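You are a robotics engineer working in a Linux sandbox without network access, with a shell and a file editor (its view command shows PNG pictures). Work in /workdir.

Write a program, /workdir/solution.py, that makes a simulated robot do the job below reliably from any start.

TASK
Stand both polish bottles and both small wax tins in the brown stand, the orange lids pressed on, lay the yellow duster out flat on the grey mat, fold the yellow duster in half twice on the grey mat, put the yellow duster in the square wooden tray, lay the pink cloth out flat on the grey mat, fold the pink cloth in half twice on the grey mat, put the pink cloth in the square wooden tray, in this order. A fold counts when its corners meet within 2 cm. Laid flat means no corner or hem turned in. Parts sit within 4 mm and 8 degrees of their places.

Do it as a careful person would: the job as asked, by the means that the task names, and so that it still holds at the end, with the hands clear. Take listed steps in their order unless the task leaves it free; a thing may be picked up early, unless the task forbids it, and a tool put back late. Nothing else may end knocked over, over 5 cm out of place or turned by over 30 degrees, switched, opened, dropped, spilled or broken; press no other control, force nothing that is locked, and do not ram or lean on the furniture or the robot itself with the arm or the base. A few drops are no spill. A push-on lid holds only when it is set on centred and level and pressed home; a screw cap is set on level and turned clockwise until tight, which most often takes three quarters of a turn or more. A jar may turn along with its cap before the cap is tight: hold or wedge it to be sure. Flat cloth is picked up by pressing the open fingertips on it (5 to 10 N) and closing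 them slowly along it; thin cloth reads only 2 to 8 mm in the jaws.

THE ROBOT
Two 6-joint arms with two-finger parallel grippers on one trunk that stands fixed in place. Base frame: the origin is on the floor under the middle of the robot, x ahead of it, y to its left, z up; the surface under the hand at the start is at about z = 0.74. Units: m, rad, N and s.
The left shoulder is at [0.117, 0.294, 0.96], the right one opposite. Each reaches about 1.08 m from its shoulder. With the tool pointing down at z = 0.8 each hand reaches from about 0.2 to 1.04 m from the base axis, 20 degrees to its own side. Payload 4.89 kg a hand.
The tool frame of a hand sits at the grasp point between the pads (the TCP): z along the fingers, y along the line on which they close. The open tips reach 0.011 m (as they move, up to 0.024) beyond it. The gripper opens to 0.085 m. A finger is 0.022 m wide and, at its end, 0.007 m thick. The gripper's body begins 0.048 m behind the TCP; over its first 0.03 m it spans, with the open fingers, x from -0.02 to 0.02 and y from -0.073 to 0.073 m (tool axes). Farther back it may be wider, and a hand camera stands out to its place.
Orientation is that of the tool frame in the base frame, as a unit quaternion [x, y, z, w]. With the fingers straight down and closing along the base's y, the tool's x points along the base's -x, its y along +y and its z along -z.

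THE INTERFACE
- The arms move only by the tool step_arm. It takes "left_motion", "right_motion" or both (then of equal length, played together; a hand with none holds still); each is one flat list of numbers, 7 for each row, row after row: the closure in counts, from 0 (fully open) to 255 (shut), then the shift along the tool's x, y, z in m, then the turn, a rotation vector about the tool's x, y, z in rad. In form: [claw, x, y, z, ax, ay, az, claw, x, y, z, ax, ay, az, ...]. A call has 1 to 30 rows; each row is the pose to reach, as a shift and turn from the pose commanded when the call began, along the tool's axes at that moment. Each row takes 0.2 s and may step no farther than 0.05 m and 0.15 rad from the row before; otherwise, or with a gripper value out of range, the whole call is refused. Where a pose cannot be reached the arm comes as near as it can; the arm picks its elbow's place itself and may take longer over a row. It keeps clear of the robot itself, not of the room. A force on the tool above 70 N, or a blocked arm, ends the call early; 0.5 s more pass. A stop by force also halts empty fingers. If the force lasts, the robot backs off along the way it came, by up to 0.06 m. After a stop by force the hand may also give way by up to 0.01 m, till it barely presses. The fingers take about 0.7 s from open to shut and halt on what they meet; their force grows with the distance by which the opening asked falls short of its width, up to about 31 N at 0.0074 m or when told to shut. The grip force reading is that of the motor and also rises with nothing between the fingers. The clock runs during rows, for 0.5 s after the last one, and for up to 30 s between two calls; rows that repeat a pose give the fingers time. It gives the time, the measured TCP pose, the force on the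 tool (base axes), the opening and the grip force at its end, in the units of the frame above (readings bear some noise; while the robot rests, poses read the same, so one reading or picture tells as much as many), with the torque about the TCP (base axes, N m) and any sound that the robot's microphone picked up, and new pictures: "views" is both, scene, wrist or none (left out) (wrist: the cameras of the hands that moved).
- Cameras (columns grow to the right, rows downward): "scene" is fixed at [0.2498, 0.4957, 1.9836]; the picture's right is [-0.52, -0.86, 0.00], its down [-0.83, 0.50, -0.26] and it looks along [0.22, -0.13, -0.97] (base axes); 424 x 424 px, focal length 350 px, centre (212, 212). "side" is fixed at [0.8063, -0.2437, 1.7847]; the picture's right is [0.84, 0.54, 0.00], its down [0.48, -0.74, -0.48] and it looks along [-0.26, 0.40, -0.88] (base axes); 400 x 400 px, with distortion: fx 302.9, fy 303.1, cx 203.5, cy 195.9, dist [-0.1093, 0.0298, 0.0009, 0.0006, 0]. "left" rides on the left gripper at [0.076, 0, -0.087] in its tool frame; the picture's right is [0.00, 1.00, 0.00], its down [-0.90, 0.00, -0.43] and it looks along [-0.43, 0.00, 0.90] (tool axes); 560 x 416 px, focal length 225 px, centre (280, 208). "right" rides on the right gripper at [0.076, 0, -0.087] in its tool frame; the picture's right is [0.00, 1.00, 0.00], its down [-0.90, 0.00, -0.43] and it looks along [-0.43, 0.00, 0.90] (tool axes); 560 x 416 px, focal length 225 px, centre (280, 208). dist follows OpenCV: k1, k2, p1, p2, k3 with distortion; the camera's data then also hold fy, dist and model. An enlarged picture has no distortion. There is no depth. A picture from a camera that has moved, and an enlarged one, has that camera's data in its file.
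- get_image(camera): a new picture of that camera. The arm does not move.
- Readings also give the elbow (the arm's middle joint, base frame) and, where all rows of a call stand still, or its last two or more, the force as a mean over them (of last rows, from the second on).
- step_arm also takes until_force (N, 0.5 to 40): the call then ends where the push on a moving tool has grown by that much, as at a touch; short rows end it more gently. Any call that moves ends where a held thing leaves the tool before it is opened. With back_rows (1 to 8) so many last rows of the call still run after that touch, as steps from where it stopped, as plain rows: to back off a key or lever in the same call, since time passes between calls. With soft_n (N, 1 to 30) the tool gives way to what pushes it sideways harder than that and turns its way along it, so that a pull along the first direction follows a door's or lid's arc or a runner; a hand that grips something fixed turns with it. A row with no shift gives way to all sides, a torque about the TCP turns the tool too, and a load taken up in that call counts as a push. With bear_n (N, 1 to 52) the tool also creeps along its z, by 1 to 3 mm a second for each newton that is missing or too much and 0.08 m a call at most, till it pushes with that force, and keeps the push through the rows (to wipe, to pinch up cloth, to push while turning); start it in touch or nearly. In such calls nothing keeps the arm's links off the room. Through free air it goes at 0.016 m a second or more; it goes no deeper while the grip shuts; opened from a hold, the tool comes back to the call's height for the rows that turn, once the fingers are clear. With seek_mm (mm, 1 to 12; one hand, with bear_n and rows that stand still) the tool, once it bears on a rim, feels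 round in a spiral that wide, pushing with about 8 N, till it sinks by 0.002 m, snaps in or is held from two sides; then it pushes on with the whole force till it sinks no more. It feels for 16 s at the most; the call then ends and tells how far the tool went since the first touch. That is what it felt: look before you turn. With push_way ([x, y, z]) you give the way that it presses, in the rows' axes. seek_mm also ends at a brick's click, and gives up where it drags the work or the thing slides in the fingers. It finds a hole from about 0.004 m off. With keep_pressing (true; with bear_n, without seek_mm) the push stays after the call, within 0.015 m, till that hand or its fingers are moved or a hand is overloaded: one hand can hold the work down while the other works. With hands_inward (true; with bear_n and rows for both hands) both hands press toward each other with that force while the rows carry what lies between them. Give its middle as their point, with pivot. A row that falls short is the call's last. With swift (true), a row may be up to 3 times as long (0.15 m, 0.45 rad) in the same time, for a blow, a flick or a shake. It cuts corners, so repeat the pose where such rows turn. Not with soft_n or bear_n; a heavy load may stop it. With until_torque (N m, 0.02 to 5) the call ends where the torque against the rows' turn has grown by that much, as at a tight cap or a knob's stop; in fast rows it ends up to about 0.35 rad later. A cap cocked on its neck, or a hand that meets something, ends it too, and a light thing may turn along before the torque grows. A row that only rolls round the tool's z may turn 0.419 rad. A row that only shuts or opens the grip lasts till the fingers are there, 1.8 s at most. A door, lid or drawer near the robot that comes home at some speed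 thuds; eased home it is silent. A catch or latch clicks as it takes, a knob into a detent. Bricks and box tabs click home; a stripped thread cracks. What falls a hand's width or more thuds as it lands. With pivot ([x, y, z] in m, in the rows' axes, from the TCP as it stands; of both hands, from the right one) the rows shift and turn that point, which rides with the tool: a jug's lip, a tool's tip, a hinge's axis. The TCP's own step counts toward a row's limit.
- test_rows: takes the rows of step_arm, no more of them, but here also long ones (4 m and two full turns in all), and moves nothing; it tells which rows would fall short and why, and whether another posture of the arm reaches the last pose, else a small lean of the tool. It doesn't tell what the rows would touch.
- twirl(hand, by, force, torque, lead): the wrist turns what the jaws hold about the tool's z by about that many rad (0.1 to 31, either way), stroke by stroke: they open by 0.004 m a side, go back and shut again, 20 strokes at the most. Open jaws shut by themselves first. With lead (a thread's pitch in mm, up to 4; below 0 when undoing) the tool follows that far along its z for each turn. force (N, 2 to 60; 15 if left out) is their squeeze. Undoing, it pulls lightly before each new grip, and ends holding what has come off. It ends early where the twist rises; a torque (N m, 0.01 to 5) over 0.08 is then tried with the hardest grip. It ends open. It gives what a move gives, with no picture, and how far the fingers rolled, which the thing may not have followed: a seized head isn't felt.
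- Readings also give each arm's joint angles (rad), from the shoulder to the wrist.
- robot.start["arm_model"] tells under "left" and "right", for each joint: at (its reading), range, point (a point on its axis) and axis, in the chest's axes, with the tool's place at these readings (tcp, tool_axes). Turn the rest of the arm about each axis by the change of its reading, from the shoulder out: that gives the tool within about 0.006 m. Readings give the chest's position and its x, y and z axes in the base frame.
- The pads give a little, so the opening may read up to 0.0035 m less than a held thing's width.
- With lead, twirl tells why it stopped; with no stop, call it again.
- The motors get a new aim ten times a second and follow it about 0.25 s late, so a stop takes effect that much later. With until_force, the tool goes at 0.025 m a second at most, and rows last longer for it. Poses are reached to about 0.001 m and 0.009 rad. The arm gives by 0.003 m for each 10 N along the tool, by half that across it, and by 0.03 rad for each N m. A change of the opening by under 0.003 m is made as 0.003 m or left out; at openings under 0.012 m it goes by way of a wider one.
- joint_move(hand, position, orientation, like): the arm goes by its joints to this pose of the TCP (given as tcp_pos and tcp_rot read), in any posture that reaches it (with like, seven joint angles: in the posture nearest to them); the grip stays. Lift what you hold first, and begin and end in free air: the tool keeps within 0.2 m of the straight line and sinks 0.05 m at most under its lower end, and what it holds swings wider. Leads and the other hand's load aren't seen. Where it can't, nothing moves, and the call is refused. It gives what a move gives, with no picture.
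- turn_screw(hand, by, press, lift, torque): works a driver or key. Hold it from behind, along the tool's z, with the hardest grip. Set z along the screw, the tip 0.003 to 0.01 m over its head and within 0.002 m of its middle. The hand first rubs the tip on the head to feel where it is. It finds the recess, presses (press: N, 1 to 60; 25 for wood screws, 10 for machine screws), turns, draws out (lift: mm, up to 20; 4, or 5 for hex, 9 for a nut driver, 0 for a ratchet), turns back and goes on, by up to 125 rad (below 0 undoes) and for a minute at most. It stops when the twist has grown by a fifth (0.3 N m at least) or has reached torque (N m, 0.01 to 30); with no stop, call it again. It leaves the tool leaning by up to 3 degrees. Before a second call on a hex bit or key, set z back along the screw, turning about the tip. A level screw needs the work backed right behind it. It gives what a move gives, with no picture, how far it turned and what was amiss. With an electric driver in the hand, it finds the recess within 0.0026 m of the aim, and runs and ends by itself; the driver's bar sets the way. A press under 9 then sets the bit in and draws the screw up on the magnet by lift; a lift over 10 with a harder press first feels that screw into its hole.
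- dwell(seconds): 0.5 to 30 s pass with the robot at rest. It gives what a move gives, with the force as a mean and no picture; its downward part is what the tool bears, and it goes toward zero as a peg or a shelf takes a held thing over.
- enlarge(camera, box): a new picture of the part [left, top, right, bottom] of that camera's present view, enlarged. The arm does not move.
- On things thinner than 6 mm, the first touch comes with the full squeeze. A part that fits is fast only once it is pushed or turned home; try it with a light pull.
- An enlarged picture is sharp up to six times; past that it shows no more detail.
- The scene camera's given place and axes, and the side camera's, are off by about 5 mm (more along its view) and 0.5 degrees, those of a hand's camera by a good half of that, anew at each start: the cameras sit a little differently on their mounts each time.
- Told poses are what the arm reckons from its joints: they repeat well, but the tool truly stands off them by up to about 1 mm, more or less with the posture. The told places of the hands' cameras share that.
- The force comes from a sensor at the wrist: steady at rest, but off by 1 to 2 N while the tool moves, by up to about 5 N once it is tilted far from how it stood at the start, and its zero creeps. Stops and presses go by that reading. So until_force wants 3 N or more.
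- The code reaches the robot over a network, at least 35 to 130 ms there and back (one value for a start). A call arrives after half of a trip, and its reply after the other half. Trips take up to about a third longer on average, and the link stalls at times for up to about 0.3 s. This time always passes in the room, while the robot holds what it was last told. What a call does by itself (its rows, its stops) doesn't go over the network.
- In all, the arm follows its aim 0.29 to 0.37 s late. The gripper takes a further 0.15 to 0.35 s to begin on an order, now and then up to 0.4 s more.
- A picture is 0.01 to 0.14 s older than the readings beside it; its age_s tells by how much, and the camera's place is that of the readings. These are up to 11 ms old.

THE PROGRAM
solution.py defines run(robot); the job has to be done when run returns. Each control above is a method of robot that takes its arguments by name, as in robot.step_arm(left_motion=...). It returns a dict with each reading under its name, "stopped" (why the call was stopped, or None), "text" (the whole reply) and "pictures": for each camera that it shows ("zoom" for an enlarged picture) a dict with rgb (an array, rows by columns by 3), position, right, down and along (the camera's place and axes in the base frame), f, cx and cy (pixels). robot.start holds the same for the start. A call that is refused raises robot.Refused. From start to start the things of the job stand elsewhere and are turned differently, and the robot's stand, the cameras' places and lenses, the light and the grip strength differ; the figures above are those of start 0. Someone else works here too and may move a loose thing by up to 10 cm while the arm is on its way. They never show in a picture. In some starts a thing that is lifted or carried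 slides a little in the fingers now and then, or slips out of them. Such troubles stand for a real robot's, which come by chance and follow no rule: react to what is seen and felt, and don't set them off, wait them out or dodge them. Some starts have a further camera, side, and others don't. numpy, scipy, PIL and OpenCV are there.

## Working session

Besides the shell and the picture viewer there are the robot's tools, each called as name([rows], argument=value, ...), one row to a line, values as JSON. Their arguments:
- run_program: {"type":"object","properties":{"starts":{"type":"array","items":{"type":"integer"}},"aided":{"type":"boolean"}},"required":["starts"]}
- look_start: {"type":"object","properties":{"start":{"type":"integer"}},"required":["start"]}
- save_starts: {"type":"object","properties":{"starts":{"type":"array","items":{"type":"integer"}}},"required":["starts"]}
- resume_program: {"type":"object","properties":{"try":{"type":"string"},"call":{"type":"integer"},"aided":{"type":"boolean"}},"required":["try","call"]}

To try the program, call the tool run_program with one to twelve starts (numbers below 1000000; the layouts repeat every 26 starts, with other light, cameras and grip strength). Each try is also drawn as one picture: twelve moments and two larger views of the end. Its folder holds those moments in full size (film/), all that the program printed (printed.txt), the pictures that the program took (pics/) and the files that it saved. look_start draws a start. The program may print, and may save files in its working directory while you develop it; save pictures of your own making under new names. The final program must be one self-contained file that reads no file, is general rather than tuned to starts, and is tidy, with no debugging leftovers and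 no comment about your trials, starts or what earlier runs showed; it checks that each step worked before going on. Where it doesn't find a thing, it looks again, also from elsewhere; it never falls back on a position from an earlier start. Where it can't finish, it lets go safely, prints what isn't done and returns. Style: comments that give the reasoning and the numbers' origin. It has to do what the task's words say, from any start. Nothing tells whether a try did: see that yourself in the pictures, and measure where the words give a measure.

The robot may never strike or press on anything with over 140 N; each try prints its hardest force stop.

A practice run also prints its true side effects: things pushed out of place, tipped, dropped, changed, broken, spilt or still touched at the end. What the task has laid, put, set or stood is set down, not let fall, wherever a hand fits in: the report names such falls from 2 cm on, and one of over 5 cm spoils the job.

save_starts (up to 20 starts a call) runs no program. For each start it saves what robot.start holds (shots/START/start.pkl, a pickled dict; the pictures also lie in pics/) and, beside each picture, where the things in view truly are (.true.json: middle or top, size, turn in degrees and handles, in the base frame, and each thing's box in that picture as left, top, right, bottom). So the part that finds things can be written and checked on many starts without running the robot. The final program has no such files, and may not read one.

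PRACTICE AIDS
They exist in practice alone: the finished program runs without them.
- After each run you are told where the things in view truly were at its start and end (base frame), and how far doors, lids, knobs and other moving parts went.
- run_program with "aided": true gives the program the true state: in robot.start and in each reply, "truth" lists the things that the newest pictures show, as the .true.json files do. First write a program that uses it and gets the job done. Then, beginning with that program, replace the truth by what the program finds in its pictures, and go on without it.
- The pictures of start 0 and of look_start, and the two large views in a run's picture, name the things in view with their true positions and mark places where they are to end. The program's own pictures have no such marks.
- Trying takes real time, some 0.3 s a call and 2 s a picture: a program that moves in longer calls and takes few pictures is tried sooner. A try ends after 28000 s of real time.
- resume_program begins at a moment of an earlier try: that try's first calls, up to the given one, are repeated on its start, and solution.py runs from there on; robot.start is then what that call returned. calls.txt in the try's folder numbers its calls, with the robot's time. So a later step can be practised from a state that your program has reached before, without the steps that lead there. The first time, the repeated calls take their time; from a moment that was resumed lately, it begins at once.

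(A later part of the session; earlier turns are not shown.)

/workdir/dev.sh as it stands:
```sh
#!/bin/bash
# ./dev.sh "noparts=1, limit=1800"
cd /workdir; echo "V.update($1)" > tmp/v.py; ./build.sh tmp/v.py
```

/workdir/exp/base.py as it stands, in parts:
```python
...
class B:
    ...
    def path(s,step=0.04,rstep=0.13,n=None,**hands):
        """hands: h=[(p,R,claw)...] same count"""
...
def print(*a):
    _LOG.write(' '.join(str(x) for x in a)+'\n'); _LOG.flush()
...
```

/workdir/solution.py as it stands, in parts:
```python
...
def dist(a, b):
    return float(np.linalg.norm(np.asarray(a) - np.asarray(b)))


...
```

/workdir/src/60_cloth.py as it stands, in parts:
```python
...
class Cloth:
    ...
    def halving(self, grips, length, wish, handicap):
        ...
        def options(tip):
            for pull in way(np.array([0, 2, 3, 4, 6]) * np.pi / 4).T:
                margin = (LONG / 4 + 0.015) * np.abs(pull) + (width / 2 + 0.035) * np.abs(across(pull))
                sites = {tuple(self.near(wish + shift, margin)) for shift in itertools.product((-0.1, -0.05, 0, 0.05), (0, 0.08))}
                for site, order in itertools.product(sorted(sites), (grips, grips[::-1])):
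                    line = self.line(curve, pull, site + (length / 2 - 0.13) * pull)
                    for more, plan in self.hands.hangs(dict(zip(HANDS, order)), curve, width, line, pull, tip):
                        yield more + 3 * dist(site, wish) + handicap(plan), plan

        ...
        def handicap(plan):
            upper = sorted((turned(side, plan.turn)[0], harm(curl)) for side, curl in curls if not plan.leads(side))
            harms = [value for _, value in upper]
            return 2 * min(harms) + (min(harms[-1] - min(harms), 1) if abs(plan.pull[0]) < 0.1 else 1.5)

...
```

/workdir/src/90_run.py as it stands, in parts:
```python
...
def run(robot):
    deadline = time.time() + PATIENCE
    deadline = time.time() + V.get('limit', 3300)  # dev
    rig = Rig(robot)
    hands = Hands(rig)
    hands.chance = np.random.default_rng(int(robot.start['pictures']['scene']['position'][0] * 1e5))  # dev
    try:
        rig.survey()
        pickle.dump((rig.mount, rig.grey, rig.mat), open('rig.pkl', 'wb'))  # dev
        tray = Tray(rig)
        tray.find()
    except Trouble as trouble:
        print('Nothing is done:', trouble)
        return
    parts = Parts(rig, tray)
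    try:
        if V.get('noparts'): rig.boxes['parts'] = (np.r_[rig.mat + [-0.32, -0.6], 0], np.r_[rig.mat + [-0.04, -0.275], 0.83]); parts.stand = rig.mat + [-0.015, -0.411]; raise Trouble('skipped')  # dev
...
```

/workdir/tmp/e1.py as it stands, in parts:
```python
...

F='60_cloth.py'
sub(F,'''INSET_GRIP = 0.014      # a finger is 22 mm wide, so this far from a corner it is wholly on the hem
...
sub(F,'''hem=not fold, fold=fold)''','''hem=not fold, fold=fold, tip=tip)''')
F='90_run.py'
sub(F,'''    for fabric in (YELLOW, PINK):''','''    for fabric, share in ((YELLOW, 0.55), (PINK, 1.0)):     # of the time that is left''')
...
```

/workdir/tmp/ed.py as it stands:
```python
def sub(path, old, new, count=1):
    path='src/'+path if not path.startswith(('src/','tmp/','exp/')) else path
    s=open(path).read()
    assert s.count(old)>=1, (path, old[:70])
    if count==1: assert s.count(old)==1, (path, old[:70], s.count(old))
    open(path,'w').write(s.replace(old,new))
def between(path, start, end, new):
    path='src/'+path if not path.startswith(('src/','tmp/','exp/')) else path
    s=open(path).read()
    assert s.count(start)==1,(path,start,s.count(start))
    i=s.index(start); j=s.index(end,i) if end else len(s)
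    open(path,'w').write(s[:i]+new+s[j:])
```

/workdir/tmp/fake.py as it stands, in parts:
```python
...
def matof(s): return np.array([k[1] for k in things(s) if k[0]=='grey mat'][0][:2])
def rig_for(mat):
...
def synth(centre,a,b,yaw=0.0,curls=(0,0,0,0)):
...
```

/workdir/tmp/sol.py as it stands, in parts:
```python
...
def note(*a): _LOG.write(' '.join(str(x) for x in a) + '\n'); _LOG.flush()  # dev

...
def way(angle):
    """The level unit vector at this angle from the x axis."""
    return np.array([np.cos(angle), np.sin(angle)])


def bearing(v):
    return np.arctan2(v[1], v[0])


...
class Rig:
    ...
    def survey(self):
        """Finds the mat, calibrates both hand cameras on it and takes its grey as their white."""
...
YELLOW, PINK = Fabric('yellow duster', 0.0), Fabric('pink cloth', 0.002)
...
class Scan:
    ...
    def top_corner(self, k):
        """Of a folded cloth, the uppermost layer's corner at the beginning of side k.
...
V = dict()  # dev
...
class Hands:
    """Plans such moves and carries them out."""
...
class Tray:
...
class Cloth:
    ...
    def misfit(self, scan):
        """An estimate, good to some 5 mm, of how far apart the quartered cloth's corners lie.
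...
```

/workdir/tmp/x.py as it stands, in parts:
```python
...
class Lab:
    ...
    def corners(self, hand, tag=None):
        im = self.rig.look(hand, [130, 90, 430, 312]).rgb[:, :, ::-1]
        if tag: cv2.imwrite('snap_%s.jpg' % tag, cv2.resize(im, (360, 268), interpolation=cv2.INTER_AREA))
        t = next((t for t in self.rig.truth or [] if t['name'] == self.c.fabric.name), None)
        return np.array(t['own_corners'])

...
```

View /workdir/tmp/m.png

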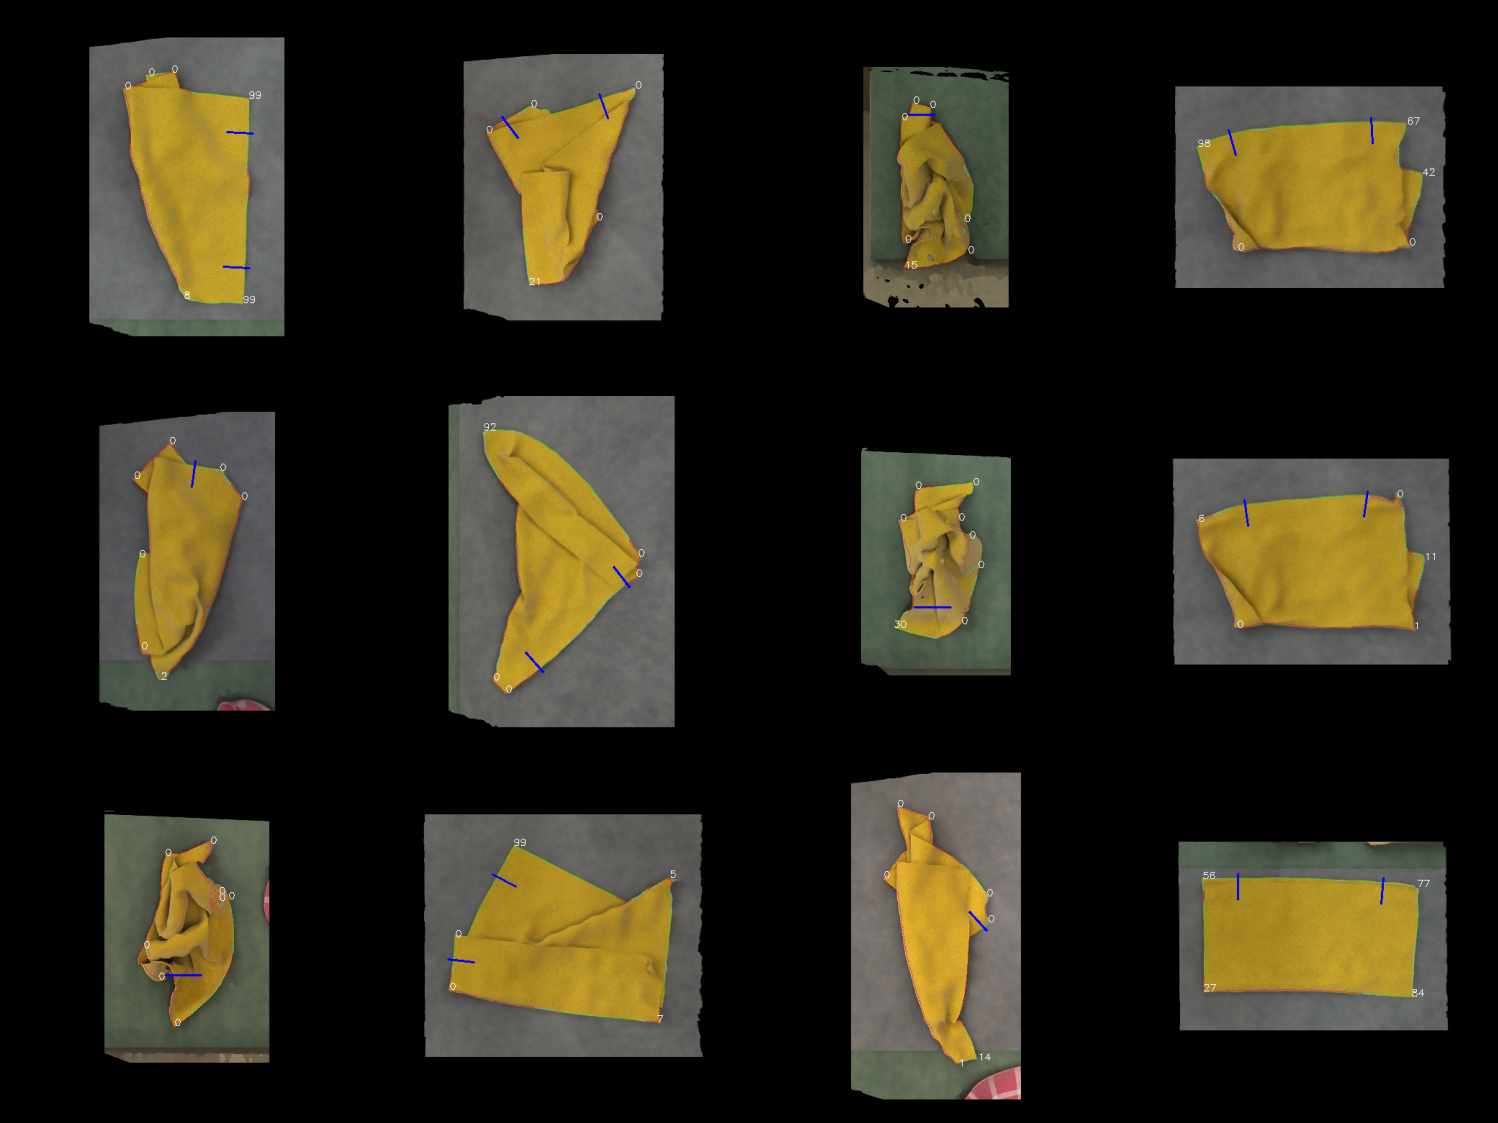

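```bash
cd /workdir; export PYTHONPATH=$PYTHONPATH:tmp
python3 - <<'E'
import sys; sys.path.insert(0,'tmp')
from ed import sub
sub('90_run.py','''    try:
        rig.survey()''','''    if V.get('mixed'): V['haste'] = 0.0 if hands.chance.random() < 0.3 else 0.04; note('HASTE', V['haste'])  # dev
    try:
        rig.survey()''')
E
./dev.sh "limit=3300, mixed=1"; cat > tmp/t56.py <<'E'
from fake import *
Hands.peek=lambda *a: None
V['tag']='x'; Cloth.misfit=lambda s,sc: 0.03
mat=matof(7); rig=rig_for(mat); tray=Tray(rig); tray.middle,tray.along=mat+[0.18,-0.415],way(1.55); tray.find=lambda: None; rig.truth=[]
c=Cloth(rig,Hands(rig),tray,PINK); c.locate=lambda: None; c.place=c.site
def scan():
    n=len(c.open_sides)
    return synth(c.place,0.292,0.313,0.05) if n==0 else synth(c.place,0.157,0.293,bearing(c.open_sides[0])) if n==1 else synth(c.place,0.156,0.146,bearing(c.open_sides[0]))
c.scan=scan
c.run(time.time()+5,time.time()+60); print('ok',c.haste)
E
python3 tmp/t56.py | cut -c1-100
```

```text
FOLD1 tip 1.1 curls [0, 0, 0, 0] upper [0, 0] [-0. -1.] -0.05 [array([0., 0.]), array([0., 0.])]
  strip 0.292 [np.float64(0.156), np.float64(0.156)] [0.0, 0.0]
FOLD2 tip 1.1 excess 0.0 [1. 0.] -0.0 [array([ 0.  , -0.28]), array([0.  , 0.28])]
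SHIFT ['right'] [ 0.195 -0.14 ] -1.58
STOW
The corners of the pink cloth may be over 2 cm apart.
ok 0.04
```

```bash
cd /workdir; python3 - <<'E'
import sys; sys.path.insert(0,'tmp')
from ed import sub
sub('60_cloth.py','''yield more + 3 * dist(site, wish) + handicap(plan), plan''','''yield more + 3 * dist(site, wish) + 0.5 * max(pull[0], 0) + handicap(plan), plan''')
E
./dev.sh "limit=3300, mixed=1"; tail -3 solution.py
```

```text
        rig.travel({hand: rig.park(hand) for hand in HANDS}, JAW)
    note('end', rig.state['time'], time.time() - _T0)  # dev
V.update(limit=3300, mixed=1)
```

run_program(starts=[234,235,236,238,239,241,242,244,245,252,253,254], aided=true)

```text
start 234: the program ran to its end; ended at 1360 s after 678 calls; force stops 0; side effects: none; picture: runs/078_start234/film.png
truly, at the start (base frame, m): small wax tin middle [0.389, 0.098, 0.758], turned -119.0 degrees; polish bottle middle [0.403, 0.02, 0.783], turned -70.0 degrees; small wax tin middle [0.46, -0.109, 0.758], turned 14.0 degrees; polish bottle middle [0.405, -0.044, 0.783], turned 100.0 degrees; orange tin lid middle [0.504, -0.019, 0.747], turned 24.0 degrees; orange tin lid middle [0.488, 0.121, 0.747], turned 47.0 degrees; yellow duster middle [0.484, 0.774, 0.757], its own corners [[0.518, 0.657, 0.745], [0.52, 0.746, 0.741], [0.417, 0.857, 0.769], [0.557, 0.741, 0.741]], 23% lying open; grey mat top [0.605, 0.405, 0.742], turned -90.0 degrees; cloth tray top [0.791, -0.004, 0.747], turned -91.0 degrees; pink cloth middle [0.738, 0.828, 0.761], its own corners [[0.747, 0.925, 0.741], [0.729, 0.854, 0.741], [0.682, 0.793, 0.783], [0.725, 0.887, 0.741]], 23% lying open; brown polish stand middle [0.59, -0.006, 0.755], turned -90.0 degrees; square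 wooden tray middle [0.791, -0.004, 0.757], turned -91.0 degrees
truly, at the end (base frame, m): small wax tin middle [0.591, 0.086, 0.772], turned -121.0 degrees; polish bottle middle [0.59, -0.047, 0.797], turned -75.0 degrees; small wax tin middle [0.591, 0.017, 0.772], turned 13.0 degrees; polish bottle middle [0.591, -0.105, 0.797], turned 101.0 degrees; orange tin lid middle [0.591, 0.017, 0.787], turned 84.0 degrees; orange tin lid middle [0.591, 0.086, 0.786], turned 38.0 degrees; yellow duster middle [0.794, -0.034, 0.751], its own corners [[0.725, 0.037, 0.748], [0.725, 0.029, 0.753], [0.713, 0.037, 0.749], [0.732, 0.045, 0.749]], 26% lying open; grey mat top [0.605, 0.405, 0.742], turned -90.0 degrees; cloth tray top [0.791, -0.004, 0.747], turned -91.0 degrees; pink cloth middle [0.664, 0.339, 0.744], its own corners [[0.533, 0.17, 0.746], [0.776, 0.222, 0.748], [0.789, 0.506, 0.759], [0.508, 0.474, 0.746]], 96% lying open; brown polish stand middle [0.59, -0.006, 0.755], turned -90.0 degrees; square wooden tray middle [0.791, -0.004, 0.757], turned -91.0 degrees; orange t-shirt middle [0.555, -0.344, 0.752], its own corners (two of the hem, then the upper outer ends) [[0.361, -0.341, 0.745], [0.357, -0.354, 0.765], [0.509, -0.426, 0.759], [0.504, -0.264, 0.759]], the middle of its top edge [0.665, -0.358, 0.759], 37% lying open
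The corners of the yellow duster may be over 2 cm apart.
Not done: the pink cloth is not laid flat

start 235: the program ran to its end; ended at 1174 s after 580 calls; force stops 0; side effects: none; picture: runs/078_start235/film.png
truly, at the start (base frame, m): small wax tin middle [0.49, -0.154, 0.758], turned -113.0 degrees; polish bottle middle [0.591, -0.221, 0.783], turned 154.0 degrees; small wax tin middle [0.478, -0.073, 0.758], turned -165.0 degrees; polish bottle middle [0.575, -0.33, 0.783], turned -5.0 degrees; orange tin lid middle [0.567, -0.112, 0.747], turned -169.0 degrees; orange tin lid middle [0.643, -0.133, 0.747], turned -80.0 degrees; yellow duster middle [0.531, 0.687, 0.758], its own corners [[0.51, 0.57, 0.741], [0.57, 0.651, 0.741], [0.497, 0.799, 0.749], [0.545, 0.599, 0.75]], 20% lying open; grey mat top [0.755, 0.205, 0.742], turned -90.0 degrees; cloth tray top [0.936, -0.217, 0.747], turned -91.0 degrees; pink cloth middle [0.806, 0.578, 0.761], its own corners [[0.834, 0.679, 0.741], [0.806, 0.602, 0.741], [0.798, 0.528, 0.781], [0.788, 0.659, 0.742]], 24% lying open; brown polish stand middle [0.74, -0.206, 0.755], turned -90.0 degrees
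truly, at the end (base frame, m): small wax tin middle [0.741, -0.184, 0.772], turned -114.0 degrees; polish bottle middle [0.741, -0.248, 0.797], turned 156.0 degrees; small wax tin middle [0.742, -0.115, 0.772], turned -164.0 degrees; polish bottle middle [0.741, -0.305, 0.797], turned -8.0 degrees; orange tin lid middle [0.742, -0.115, 0.786], turned -171.0 degrees; orange tin lid middle [0.741, -0.184, 0.786], turned -21.0 degrees; yellow duster middle [0.92, -0.25, 0.753], its own corners [[0.995, -0.196, 0.763], [0.979, -0.187, 0.76], [0.991, -0.205, 0.768], [0.989, -0.207, 0.767]], 24% lying open; grey mat top [0.755, 0.205, 0.742], turned -90.0 degrees; cloth tray top [0.936, -0.217, 0.747], turned -91.0 degrees; pink cloth middle [0.914, -0.203, 0.761], its own corners [[0.978, -0.128, 0.757], [0.986, -0.136, 0.748], [0.984, -0.127, 0.749], [0.975, -0.126, 0.751]], 24% lying open; brown polish stand middle [0.74, -0.206, 0.755], turned -90.0 degrees; orange t-shirt middle [0.705, -0.544, 0.752], its own corners (two of the hem, then the upper outer ends) [[0.511, -0.541, 0.745], [0.507, -0.554, 0.765], [0.659, -0.626, 0.759], [0.654, -0.464, 0.759]], the middle of its top edge [0.815, -0.558, 0.759], 37% lying open; square wooden tray middle [0.936, -0.217, 0.757], turned -91.0 degrees
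The corners of the yellow duster may be over 2 cm apart.

start 236: the program ran to its end; ended at 1367 s after 685 calls; force stops 0; side effects: none; picture: runs/078_start236/film.png
truly, at the start (base frame, m): small wax tin middle [0.302, -0.018, 0.758], turned -65.0 degrees; polish bottle middle [0.431, 0.201, 0.783], turned 89.0 degrees; small wax tin middle [0.421, -0.043, 0.758], turned 47.0 degrees; polish bottle middle [0.447, 0.033, 0.783], turned 118.0 degrees; orange tin lid middle [0.355, 0.215, 0.747], turned -59.0 degrees; orange tin lid middle [0.371, 0.124, 0.747], turned 146.0 degrees; yellow duster middle [0.408, 0.911, 0.761], its own corners [[0.447, 0.8, 0.747], [0.44, 0.892, 0.741], [0.396, 1.058, 0.753], [0.431, 0.835, 0.768]], 24% lying open; grey mat top [0.555, 0.505, 0.742], turned -90.0 degrees; cloth tray top [0.736, 0.096, 0.747], turned -96.0 degrees; pink cloth middle [0.63, 0.925, 0.757], its own corners [[0.614, 1.04, 0.741], [0.61, 0.925, 0.741], [0.638, 0.772, 0.741], [0.559, 0.98, 0.746]], 32% lying open; brown polish stand middle [0.54, 0.094, 0.755], turned -90.0 degrees; square wooden tray middle [0.736, 0.096, 0.757], turned -96.0 degrees; orange t-shirt middle [0.505, -0.244, 0.752], its own corners (two of the hem, then the upper outer ends) [[0.311, -0.241, 0.745], [0.307, -0.254, 0.765], [0.459, -0.326, 0.759], [0.454, -0.164, 0.759]], the middle of its top edge [0.615, -0.258, 0.759], 37% lying open
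truly, at the end (base frame, m): small wax tin middle [0.54, 0.187, 0.772], turned -64.0 degrees; polish bottle middle [0.54, 0.053, 0.797], turned 91.0 degrees; small wax tin middle [0.541, 0.118, 0.772], turned 49.0 degrees; polish bottle middle [0.54, -0.005, 0.797], turned 120.0 degrees; orange tin lid middle [0.54, 0.187, 0.786], turned -57.0 degrees; orange tin lid middle [0.541, 0.118, 0.786], turned 148.0 degrees; yellow duster middle [0.728, 0.068, 0.752], its own corners [[0.662, 0.143, 0.748], [0.658, 0.134, 0.754], [0.652, 0.145, 0.755], [0.663, 0.143, 0.754]], 25% lying open; grey mat top [0.555, 0.505, 0.742], turned -90.0 degrees; cloth tray top [0.736, 0.096, 0.747], turned -96.0 degrees; pink cloth middle [0.574, 0.454, 0.744], its own corners [[0.732, 0.312, 0.749], [0.723, 0.595, 0.761], [0.416, 0.6, 0.748], [0.428, 0.316, 0.755]], 96% lying open; brown polish stand middle [0.54, 0.095, 0.755], turned -90.0 degrees; square wooden tray middle [0.736, 0.096, 0.757], turned -96.0 degrees; orange t-shirt middle [0.505, -0.244, 0.752], its own corners (two of the hem, then the upper outer ends) [[0.311, -0.241, 0.745], [0.307, -0.254, 0.765], [0.459, -0.326, 0.759], [0.454, -0.164, 0.759]], the middle of its top edge [0.615, -0.258, 0.759], 37% lying open
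Not done: the pink cloth is not laid flat

start 238: the program ran to its end; ended at 1395 s after 684 calls; force stops 0; side effects: none; picture: runs/078_start238/film.png
truly, at the start (base frame, m): small wax tin middle [0.603, -0.519, 0.758], turned -146.0 degrees; polish bottle middle [0.615, -0.437, 0.783], turned -141.0 degrees; small wax tin middle [0.684, -0.509, 0.758], turned 162.0 degrees; polish bottle middle [0.767, -0.455, 0.783], turned 123.0 degrees; orange tin lid middle [0.61, -0.313, 0.747], turned 65.0 degrees; orange tin lid middle [0.751, -0.331, 0.747], turned 87.0 degrees; yellow duster middle [0.75, 0.447, 0.761], its own corners [[0.77, 0.332, 0.741], [0.776, 0.414, 0.741], [0.716, 0.542, 0.757], [0.744, 0.373, 0.752]], 19% lying open; grey mat top [0.855, 0.005, 0.742], turned -90.0 degrees; cloth tray top [1.027, -0.393, 0.747], turned -89.0 degrees; pink cloth middle [0.995, 0.379, 0.759], its own corners [[1.006, 0.48, 0.741], [0.982, 0.394, 0.741], [0.96, 0.346, 0.783], [0.971, 0.467, 0.741]], 26% lying open; brown polish stand middle [0.84, -0.406, 0.755], turned -90.0 degrees; square wooden tray middle [1.027, -0.393, 0.757], turned -89.0 degrees
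truly, at the end (base frame, m): small wax tin middle [0.842, -0.315, 0.772], turned -134.0 degrees; polish bottle middle [0.841, -0.447, 0.797], turned -138.0 degrees; small wax tin middle [0.842, -0.384, 0.772], turned -172.0 degrees; polish bottle middle [0.841, -0.506, 0.797], turned 123.0 degrees; orange tin lid middle [0.842, -0.315, 0.786], turned 66.0 degrees; orange tin lid middle [0.842, -0.384, 0.786], turned 146.0 degrees; yellow duster middle [1.009, -0.422, 0.751], its own corners [[1.072, -0.339, 0.752], [1.068, -0.342, 0.76], [1.068, -0.344, 0.762], [1.075, -0.347, 0.748]], 26% lying open; grey mat top [0.855, 0.005, 0.742], turned -90.0 degrees; cloth tray top [1.027, -0.393, 0.747], turned -89.0 degrees; pink cloth middle [0.699, -0.003, 0.746], its own corners [[0.768, 0.07, 0.762], [0.764, 0.07, 0.743], [0.773, 0.072, 0.744], [0.764, 0.072, 0.759]], 26% lying open; brown polish stand middle [0.841, -0.406, 0.755], turned -90.0 degrees
Not done: the pink cloth is folded only once

start 239: the program ran to its end; ended at 1322 s after 675 calls; force stops 0; side effects: none; picture: runs/078_start239/film.png
truly, at the start (base frame, m): small wax tin middle [0.473, -0.028, 0.758], turned -100.0 degrees; polish bottle middle [0.4, -0.1, 0.783], turned 48.0 degrees; small wax tin middle [0.545, -0.06, 0.758], turned 179.0 degrees; polish bottle middle [0.56, 0.097, 0.783], turned -22.0 degrees; orange tin lid middle [0.454, 0.053, 0.747], turned 118.0 degrees; orange tin lid middle [0.41, 0.143, 0.748], turned 135.0 degrees; yellow duster middle [0.46, 0.831, 0.759], its own corners [[0.511, 0.729, 0.741], [0.498, 0.805, 0.741], [0.404, 0.932, 0.741], [0.489, 0.766, 0.761]], 21% lying open; grey mat top [0.655, 0.405, 0.742], turned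 -90.0 degrees; cloth tray top [0.85, -0.008, 0.747], turned -93.0 degrees; pink cloth middle [0.705, 0.827, 0.764], its own corners [[0.726, 0.934, 0.741], [0.7, 0.858, 0.741], [0.686, 0.785, 0.778], [0.681, 0.873, 0.741]], 23% lying open; brown polish stand middle [0.64, -0.006, 0.755], turned -90.0 degrees
truly, at the end (base frame, m): small wax tin middle [0.641, 0.086, 0.772], turned -98.0 degrees; polish bottle middle [0.641, -0.048, 0.797], turned 48.0 degrees; small wax tin middle [0.641, 0.016, 0.772], turned -121.0 degrees; polish bottle middle [0.64, -0.105, 0.797], turned -25.0 degrees; orange tin lid middle [0.641, 0.016, 0.787], turned 120.0 degrees; orange tin lid middle [0.641, 0.086, 0.786], turned 132.0 degrees; yellow duster middle [0.846, -0.027, 0.751], its own corners [[0.924, 0.042, 0.749], [0.923, 0.042, 0.751], [0.925, 0.03, 0.762], [0.917, 0.042, 0.748]], 26% lying open; grey mat top [0.655, 0.405, 0.742], turned -90.0 degrees; cloth tray top [0.85, -0.008, 0.747], turned -93.0 degrees; pink cloth middle [0.848, 0.018, 0.76], its own corners [[0.784, 0.102, 0.748], [0.778, 0.088, 0.749], [0.759, 0.067, 0.767], [0.782, 0.083, 0.748]], 28% lying open; brown polish stand middle [0.64, -0.006, 0.755], turned -90.0 degrees; square wooden tray middle [0.85, -0.008, 0.757], turned -93.0 degrees; orange t-shirt middle [0.605, -0.344, 0.752], its own corners (two of the hem, then the upper outer ends) [[0.411, -0.341, 0.745], [0.407, -0.354, 0.765], [0.559, -0.426, 0.759], [0.554, -0.264, 0.759]], the middle of its top edge [0.715, -0.358, 0.759], 37% lying open
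Not done: the pink cloth is not in the tray

start 241: the program ran to its end; ended at 1287 s after 600 calls; force stops 0; side effects: none; picture: runs/078_start241/film.png
truly, at the start (base frame, m): small wax tin middle [0.45, -0.382, 0.758], turned -83.0 degrees; polish bottle middle [0.452, -0.454, 0.783], turned -134.0 degrees; small wax tin middle [0.537, -0.423, 0.758], turned -38.0 degrees; polish bottle middle [0.537, -0.301, 0.783], turned 8.0 degrees; orange tin lid middle [0.409, -0.283, 0.747], turned 174.0 degrees; orange tin lid middle [0.506, -0.524, 0.747], turned -77.0 degrees; yellow duster middle [0.509, 0.414, 0.761], its own corners [[0.48, 0.311, 0.741], [0.542, 0.38, 0.741], [0.491, 0.513, 0.774], [0.463, 0.331, 0.741]], 18% lying open; grey mat top [0.655, 0.005, 0.742], turned -90.0 degrees; cloth tray top [0.836, -0.401, 0.747], turned -89.0 degrees; pink cloth middle [0.767, 0.444, 0.759], its own corners [[0.737, 0.523, 0.741], [0.754, 0.45, 0.741], [0.733, 0.389, 0.78], [0.72, 0.513, 0.741]], 24% lying open; brown polish stand middle [0.64, -0.406, 0.755], turned -90.0 degrees
truly, at the end (base frame, m): small wax tin middle [0.641, -0.315, 0.772], turned -81.0 degrees; polish bottle middle [0.641, -0.505, 0.797], turned -123.0 degrees; small wax tin middle [0.642, -0.384, 0.772], turned -11.0 degrees; polish bottle middle [0.64, -0.448, 0.797], turned 9.0 degrees; orange tin lid middle [0.641, -0.315, 0.786], turned 171.0 degrees; orange tin lid middle [0.642, -0.384, 0.786], turned -59.0 degrees; yellow duster middle [0.741, -0.007, 0.748], its own corners [[0.797, 0.158, 0.743], [0.575, 0.078, 0.751], [0.631, -0.177, 0.748], [0.911, -0.107, 0.751]], 81% lying open; grey mat top [0.655, 0.005, 0.742], turned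 -90.0 degrees; cloth tray top [0.836, -0.401, 0.747], turned -89.0 degrees; pink cloth middle [0.767, 0.444, 0.759], its own corners [[0.737, 0.523, 0.741], [0.754, 0.45, 0.741], [0.733, 0.389, 0.78], [0.72, 0.513, 0.741]], 24% lying open; brown polish stand middle [0.64, -0.406, 0.755], turned -90.0 degrees; square wooden tray middle [0.836, -0.401, 0.757], turned -89.0 degrees; orange t-shirt middle [0.605, -0.744, 0.752], its own corners (two of the hem, then the upper outer ends) [[0.411, -0.741, 0.745], [0.407, -0.754, 0.765], [0.559, -0.826, 0.759], [0.554, -0.664, 0.759]], the middle of its top edge [0.715, -0.758, 0.759], 37% lying open
Not done: the yellow duster is not laid flat
Not done: the pink cloth is not laid flat

start 242: the program ran to its end; ended at 1188 s after 603 calls; force stops 0; side effects: none; picture: runs/078_start242/film.png
truly, at the start (base frame, m): small wax tin middle [0.393, 0.035, 0.758], turned -5.0 degrees; polish bottle middle [0.549, -0.029, 0.783], turned -20.0 degrees; small wax tin middle [0.386, -0.09, 0.758], turned -70.0 degrees; polish bottle middle [0.484, 0.051, 0.783], turned 161.0 degrees; orange tin lid middle [0.512, -0.115, 0.747], turned -13.0 degrees; orange tin lid middle [0.477, 0.132, 0.747], turned 77.0 degrees; yellow duster middle [0.46, 0.867, 0.761], its own corners [[0.52, 0.774, 0.741], [0.507, 0.841, 0.741], [0.416, 0.956, 0.741], [0.473, 0.787, 0.75]], 19% lying open; grey mat top [0.655, 0.455, 0.742], turned -90.0 degrees; cloth tray top [0.851, 0.037, 0.747], turned -89.0 degrees; pink cloth middle [0.723, 0.864, 0.757], its own corners [[0.745, 0.963, 0.741], [0.733, 0.902, 0.741], [0.655, 0.858, 0.749], [0.709, 0.965, 0.742]], 28% lying open; brown polish stand middle [0.64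, 0.044, 0.755], turned -90.0 degrees; orange t-shirt middle [0.605, -0.294, 0.752], its own corners (two of the hem, then the upper outer ends) [[0.411, -0.291, 0.745], [0.407, -0.304, 0.765], [0.559, -0.376, 0.759], [0.554, -0.214, 0.759]], the middle of its top edge [0.715, -0.308, 0.759], 37% lying open; square wooden tray middle [0.851, 0.037, 0.757], turned -89.0 degrees
truly, at the end (base frame, m): small wax tin middle [0.637, 0.069, 0.772], turned -7.0 degrees; polish bottle middle [0.636, -0.054, 0.797], turned -18.0 degrees; small wax tin middle [0.637, 0.138, 0.772], turned -72.0 degrees; polish bottle middle [0.636, 0.005, 0.797], turned 165.0 degrees; orange tin lid middle [0.637, 0.138, 0.786], turned -11.0 degrees; orange tin lid middle [0.637, 0.069, 0.787], turned 79.0 degrees; yellow duster middle [0.852, 0.015, 0.751], its own corners [[0.782, 0.083, 0.752], [0.778, 0.077, 0.748], [0.773, 0.084, 0.749], [0.782, 0.088, 0.749]], 26% lying open; grey mat top [0.655, 0.455, 0.742], turned -90.0 degrees; cloth tray top [0.851, 0.037, 0.747], turned -89.0 degrees; pink cloth middle [0.847, 0.062, 0.755], its own corners [[0.767, 0.114, 0.752], [0.772, 0.139, 0.748], [0.778, 0.147, 0.75], [0.767, 0.114, 0.75]], 28% lying open; brown polish stand middle [0.636, 0.046, 0.755], turned -90.0 degrees; square wooden tray middle [0.851, 0.037, 0.757], turned -89.0 degrees; orange t-shirt middle [0.605, -0.294, 0.752], its own corners (two of the hem, then the upper outer ends) [[0.411, -0.291, 0.745], [0.407, -0.304, 0.765], [0.559, -0.376, 0.759], [0.554, -0.214, 0.759]], the middle of its top edge [0.715, -0.308, 0.759], 37% lying open
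The corners of the pink cloth may be over 2 cm apart.

start 244: the program ran to its end; ended at 1237 s after 660 calls; force stops 0; side effects: none; picture: runs/078_start244/film.png
truly, at the start (base frame, m): small wax tin middle [0.327, -0.027, 0.758], turned 28.0 degrees; polish bottle middle [0.327, -0.102, 0.783], turned 19.0 degrees; small wax tin middle [0.307, 0.07, 0.758], turned -7.0 degrees; polish bottle middle [0.457, 0.028, 0.783], turned 117.0 degrees; orange tin lid middle [0.314, 0.144, 0.747], turned -77.0 degrees; orange tin lid middle [0.413, 0.136, 0.747], turned -131.0 degrees; yellow duster middle [0.39, 0.907, 0.761], its own corners [[0.413, 0.797, 0.741], [0.419, 0.872, 0.741], [0.351, 1.004, 0.753], [0.366, 0.818, 0.745]], 18% lying open; grey mat top [0.555, 0.455, 0.742], turned -90.0 degrees; cloth tray top [0.74, 0.05, 0.747], turned -86.0 degrees; pink cloth middle [0.625, 0.862, 0.761], its own corners [[0.582, 0.951, 0.741], [0.597, 0.879, 0.741], [0.578, 0.796, 0.78], [0.56, 0.903, 0.743]], 26% lying open; brown polish stand middle [0.54, 0.044, 0.755], turned -90.0 degrees; square wooden tray middle [0.74, 0.05, 0.757], turned -86.0 degrees
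truly, at the end (base frame, m): small wax tin middle [0.541, 0.067, 0.772], turned 26.0 degrees; polish bottle middle [0.54, 0.003, 0.797], turned 20.0 degrees; small wax tin middle [0.541, 0.136, 0.772], turned -6.0 degrees; polish bottle middle [0.54, -0.056, 0.797], turned 125.0 degrees; orange tin lid middle [0.541, 0.136, 0.786], turned -78.0 degrees; orange tin lid middle [0.541, 0.067, 0.786], turned -133.0 degrees; yellow duster middle [0.738, 0.015, 0.752], its own corners [[0.786, 0.09, 0.753], [0.801, 0.093, 0.749], [0.805, 0.091, 0.748], [0.787, 0.087, 0.753]], 25% lying open; grey mat top [0.555, 0.455, 0.742], turned -90.0 degrees; cloth tray top [0.74, 0.05, 0.747], turned -86.0 degrees; pink cloth middle [0.737, 0.065, 0.758], its own corners [[0.651, 0.133, 0.748], [0.675, 0.089, 0.755], [0.66, 0.117, 0.758], [0.65, 0.132, 0.75]], 27% lying open; brown polish stand middle [0.54, 0.044, 0.755], turned -90.0 degrees; square wooden tray middle [0.74, 0.05, 0.757], turned -86.0 degrees; orange t-shirt middle [0.505, -0.294, 0.752], its own corners (two of the hem, then the upper outer ends) [[0.311, -0.291, 0.745], [0.307, -0.304, 0.765], [0.459, -0.376, 0.759], [0.454, -0.214, 0.759]], the middle of its top edge [0.615, -0.308, 0.759], 37% lying open
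The corners of the yellow duster may be over 2 cm apart.
The corners of the pink cloth may be over 2 cm apart.

start 245: the program ran to its end; ended at 1234 s after 643 calls; force stops 0; side effects: none; picture: runs/078_start245/film.png
truly, at the start (base frame, m): small wax tin middle [0.433, -0.052, 0.758], turned -59.0 degrees; polish bottle middle [0.32, -0.119, 0.783], turned 109.0 degrees; small wax tin middle [0.449, 0.024, 0.758], turned -178.0 degrees; polish bottle middle [0.47, -0.119, 0.783], turned -13.0 degrees; orange tin lid middle [0.335, 0.103, 0.747], turned 129.0 degrees; orange tin lid middle [0.427, 0.105, 0.747], turned 15.0 degrees; yellow duster middle [0.343, 0.834, 0.762], its own corners [[0.395, 0.735, 0.748], [0.392, 0.823, 0.741], [0.291, 0.922, 0.741], [0.366, 0.748, 0.758]], 18% lying open; grey mat top [0.555, 0.405, 0.742], turned -90.0 degrees; cloth tray top [0.737, -0.024, 0.747], turned -88.0 degrees; pink cloth middle [0.659, 0.849, 0.761], its own corners [[0.648, 0.94, 0.741], [0.657, 0.854, 0.741], [0.605, 0.804, 0.774], [0.644, 0.924, 0.741]], 24% lying open; brown polish stand middle [0.54, -0.006, 0.755], turned -90.0 degrees; square wooden tray middle [0.737, -0.024, 0.757], turned -88.0 degrees
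truly, at the end (base frame, m): small wax tin middle [0.54, 0.086, 0.772], turned -50.0 degrees; polish bottle middle [0.54, -0.048, 0.797], turned 106.0 degrees; small wax tin middle [0.54, 0.017, 0.772], turned -123.0 degrees; polish bottle middle [0.54, -0.106, 0.797], turned -13.0 degrees; orange tin lid middle [0.54, 0.086, 0.786], turned 130.0 degrees; orange tin lid middle [0.54, 0.017, 0.786], turned -7.0 degrees; yellow duster middle [0.743, -0.045, 0.751], its own corners [[0.673, 0.017, 0.753], [0.67, 0.029, 0.748], [0.666, 0.031, 0.749], [0.678, 0.03, 0.751]], 26% lying open; grey mat top [0.555, 0.405, 0.742], turned -90.0 degrees; cloth tray top [0.737, -0.024, 0.747], turned -88.0 degrees; pink cloth middle [0.74, -0.002, 0.757], its own corners [[0.668, 0.065, 0.757], [0.672, 0.07, 0.748], [0.675, 0.081, 0.748], [0.669, 0.064, 0.756]], 26% lying open; brown polish stand middle [0.54, -0.006, 0.755], turned -90.0 degrees; square wooden tray middle [0.737, -0.024, 0.757], turned -88.0 degrees; orange t-shirt middle [0.505, -0.344, 0.752], its own corners (two of the hem, then the upper outer ends) [[0.311, -0.341, 0.745], [0.307, -0.354, 0.765], [0.459, -0.426, 0.759], [0.454, -0.264, 0.759]], the middle of its top edge [0.615, -0.358, 0.759], 37% lying open

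start 252: the program ran to its end; ended at 1343 s after 674 calls; force stops 0; side effects: none; picture: runs/078_start252/film.png
truly, at the start (base frame, m): small wax tin middle [0.496, -0.166, 0.758], turned 7.0 degrees; polish bottle middle [0.589, -0.111, 0.783], turned -119.0 degrees; small wax tin middle [0.612, 0.012, 0.758], turned -80.0 degrees; polish bottle middle [0.545, 0.015, 0.783], turned 46.0 degrees; orange tin lid middle [0.591, 0.088, 0.748], turned 171.0 degrees; orange tin lid middle [0.466, -0.049, 0.747], turned 78.0 degrees; yellow duster middle [0.565, 0.773, 0.762], its own corners [[0.572, 0.663, 0.749], [0.6, 0.751, 0.741], [0.549, 0.862, 0.777], [0.548, 0.691, 0.759]], 18% lying open; grey mat top [0.705, 0.355, 0.742], turned -90.0 degrees; cloth tray top [0.886, -0.06, 0.747], turned -95.0 degrees; pink cloth middle [0.769, 0.784, 0.757], its own corners [[0.785, 0.863, 0.741], [0.773, 0.782, 0.741], [0.705, 0.761, 0.777], [0.73, 0.875, 0.744]], 28% lying open; brown polish stand middle [0.69, -0.056, 0.755], turned -90.0 degrees
truly, at the end (base frame, m): small wax tin middle [0.691, 0.035, 0.772], turned 8.0 degrees; polish bottle middle [0.69, -0.156, 0.797], turned -122.0 degrees; small wax tin middle [0.691, -0.033, 0.772], turned -6.0 degrees; polish bottle middle [0.69, -0.098, 0.797], turned 94.0 degrees; orange tin lid middle [0.691, -0.033, 0.786], turned 169.0 degrees; orange tin lid middle [0.692, 0.035, 0.787], turned 80.0 degrees; yellow duster middle [0.593, 0.216, 0.747], its own corners [[0.665, 0.287, 0.745], [0.661, 0.295, 0.743], [0.651, 0.298, 0.743], [0.644, 0.283, 0.75]], 26% lying open; grey mat top [0.705, 0.355, 0.742], turned -90.0 degrees; cloth tray top [0.886, -0.06, 0.747], turned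 -95.0 degrees; pink cloth middle [0.769, 0.784, 0.757], its own corners [[0.785, 0.863, 0.741], [0.773, 0.782, 0.741], [0.705, 0.761, 0.777], [0.73, 0.875, 0.744]], 28% lying open; brown polish stand middle [0.69, -0.056, 0.755], turned -90.0 degrees; square wooden tray middle [0.886, -0.06, 0.757], turned -95.0 degrees; orange t-shirt middle [0.655, -0.394, 0.752], its own corners (two of the hem, then the upper outer ends) [[0.461, -0.391, 0.745], [0.457, -0.404, 0.765], [0.609, -0.476, 0.759], [0.604, -0.314, 0.759]], the middle of its top edge [0.765, -0.408, 0.759], 37% lying open
Not done: the yellow duster is folded only once
Not done: the pink cloth is not laid flat

start 253: the program ran to its end; ended at 916 s after 478 calls; force stops 0; side effects: none; picture: runs/078_start253/film.png
truly, at the start (base frame, m): small wax tin middle [0.307, -0.107, 0.758], turned 38.0 degrees; polish bottle middle [0.353, -0.181, 0.783], turned 8.0 degrees; small wax tin middle [0.303, -0.025, 0.758], turned -10.0 degrees; polish bottle middle [0.387, -0.011, 0.783], turned -155.0 degrees; orange tin lid middle [0.255, 0.054, 0.747], turned -82.0 degrees; orange tin lid middle [0.355, 0.065, 0.747], turned -6.0 degrees; yellow duster middle [0.377, 0.779, 0.766], its own corners [[0.436, 0.68, 0.741], [0.425, 0.749, 0.741], [0.299, 0.865, 0.741], [0.407, 0.735, 0.772]], 17% lying open; grey mat top [0.505, 0.355, 0.742], turned -90.0 degrees; cloth tray top [0.687, -0.065, 0.747], turned -93.0 degrees; pink cloth middle [0.626, 0.805, 0.758], its own corners [[0.598, 0.891, 0.741], [0.598, 0.831, 0.741], [0.648, 0.649, 0.763], [0.551, 0.865, 0.742]], 30% lying open; brown polish stand middle [0.49, -0.056, 0.755], turned -90.0 degrees; square wooden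 tray middle [0.687, -0.065, 0.757], turned -93.0 degrees
truly, at the end (base frame, m): small wax tin middle [0.491, 0.035, 0.772], turned 38.0 degrees; polish bottle middle [0.49, -0.156, 0.797], turned 11.0 degrees; small wax tin middle [0.491, -0.033, 0.772], turned -8.0 degrees; polish bottle middle [0.49, -0.097, 0.797], turned -154.0 degrees; orange tin lid middle [0.491, 0.035, 0.786], turned -84.0 degrees; orange tin lid middle [0.491, -0.033, 0.786], turned -8.0 degrees; yellow duster middle [0.687, -0.097, 0.751], its own corners [[0.63, 0.0, 0.748], [0.613, -0.03, 0.749], [0.611, -0.033, 0.75], [0.627, -0.015, 0.748]], 27% lying open; grey mat top [0.505, 0.355, 0.742], turned -90.0 degrees; cloth tray top [0.687, -0.065, 0.747], turned -93.0 degrees; pink cloth middle [0.677, -0.045, 0.757], its own corners [[0.595, 0.013, 0.749], [0.599, 0.011, 0.753], [0.596, 0.025, 0.752], [0.606, 0.029, 0.749]], 26% lying open; brown polish stand middle [0.49, -0.056, 0.755], turned -90.0 degrees; square wooden tray middle [0.687, -0.065, 0.757], turned -93.0 degrees; orange t-shirt middle [0.455, -0.394, 0.752], its own corners (two of the hem, then the upper outer ends) [[0.261, -0.391, 0.745], [0.257, -0.404, 0.765], [0.409, -0.476, 0.759], [0.404, -0.314, 0.759]], the middle of its top edge [0.565, -0.408, 0.759], 37% lying open
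The corners of the yellow duster may be over 2 cm apart.

start 254: the program ran to its end; ended at 1381 s after 704 calls; force stops 0; side effects: none; picture: runs/078_start254/film.png
truly, at the start (base frame, m): small wax tin middle [0.386, 0.063, 0.758], turned -71.0 degrees; polish bottle middle [0.421, -0.08, 0.783], turned 17.0 degrees; small wax tin middle [0.506, -0.063, 0.758], turned -96.0 degrees; polish bottle middle [0.348, -0.052, 0.783], turned -174.0 degrees; orange tin lid middle [0.408, 0.138, 0.747], turned 179.0 degrees; orange tin lid middle [0.509, 0.135, 0.747], turned -94.0 degrees; yellow duster middle [0.5, 0.921, 0.763], its own corners [[0.518, 0.807, 0.752], [0.538, 0.901, 0.741], [0.486, 1.033, 0.78], [0.503, 0.841, 0.765]], 19% lying open; grey mat top [0.605, 0.455, 0.742], turned -90.0 degrees; cloth tray top [0.79, 0.024, 0.747], turned -94.0 degrees; pink cloth middle [0.733, 0.833, 0.761], its own corners [[0.77, 0.926, 0.741], [0.73, 0.868, 0.745], [0.715, 0.799, 0.783], [0.711, 0.903, 0.752]], 24% lying open; brown polish stand middle [0.59, 0.044, 0.755], turned -90.0 degrees; square wooden tray middle [0.79, 0.024, 0.757], turned -94.0 degrees; orange t-shirt middle [0.555, -0.294, 0.752], its own corners (two of the hem, then the upper outer ends) [[0.361, -0.291, 0.745], [0.357, -0.304, 0.765], [0.509, -0.376, 0.759], [0.504, -0.214, 0.759]], the middle of its top edge [0.665, -0.308, 0.759], 37% lying open
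truly, at the end (base frame, m): small wax tin middle [0.59, 0.136, 0.772], turned -69.0 degrees; polish bottle middle [0.59, -0.055, 0.797], turned -13.0 degrees; small wax tin middle [0.59, 0.066, 0.772], turned -49.0 degrees; polish bottle middle [0.59, 0.003, 0.797], turned -177.0 degrees; orange tin lid middle [0.59, 0.136, 0.786], turned 177.0 degrees; orange tin lid middle [0.59, 0.066, 0.786], turned -101.0 degrees; yellow duster middle [0.66, 0.297, 0.745], its own corners [[0.517, 0.372, 0.76], [0.794, 0.365, 0.763], [0.808, 0.374, 0.747], [0.548, 0.346, 0.743]], 50% lying open; grey mat top [0.605, 0.455, 0.742], turned -90.0 degrees; cloth tray top [0.79, 0.024, 0.747], turned -94.0 degrees; pink cloth middle [0.733, 0.833, 0.761], its own corners [[0.77, 0.926, 0.741], [0.73, 0.868, 0.745], [0.715, 0.799, 0.783], [0.711, 0.903, 0.752]], 24% lying open; brown polish stand middle [0.59, 0.044, 0.755], turned -90.0 degrees; square wooden tray middle [0.79, 0.024, 0.757], turned -94.0 degrees; orange t-shirt middle [0.555, -0.294, 0.752], its own corners (two of the hem, then the upper outer ends) [[0.361, -0.291, 0.745], [0.357, -0.304, 0.765], [0.509, -0.376, 0.759], [0.504, -0.214, 0.759]], the middle of its top edge [0.665, -0.308, 0.759], 37% lying open
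Not done: the yellow duster is folded only once
Not done: the pink cloth is not laid flat
```

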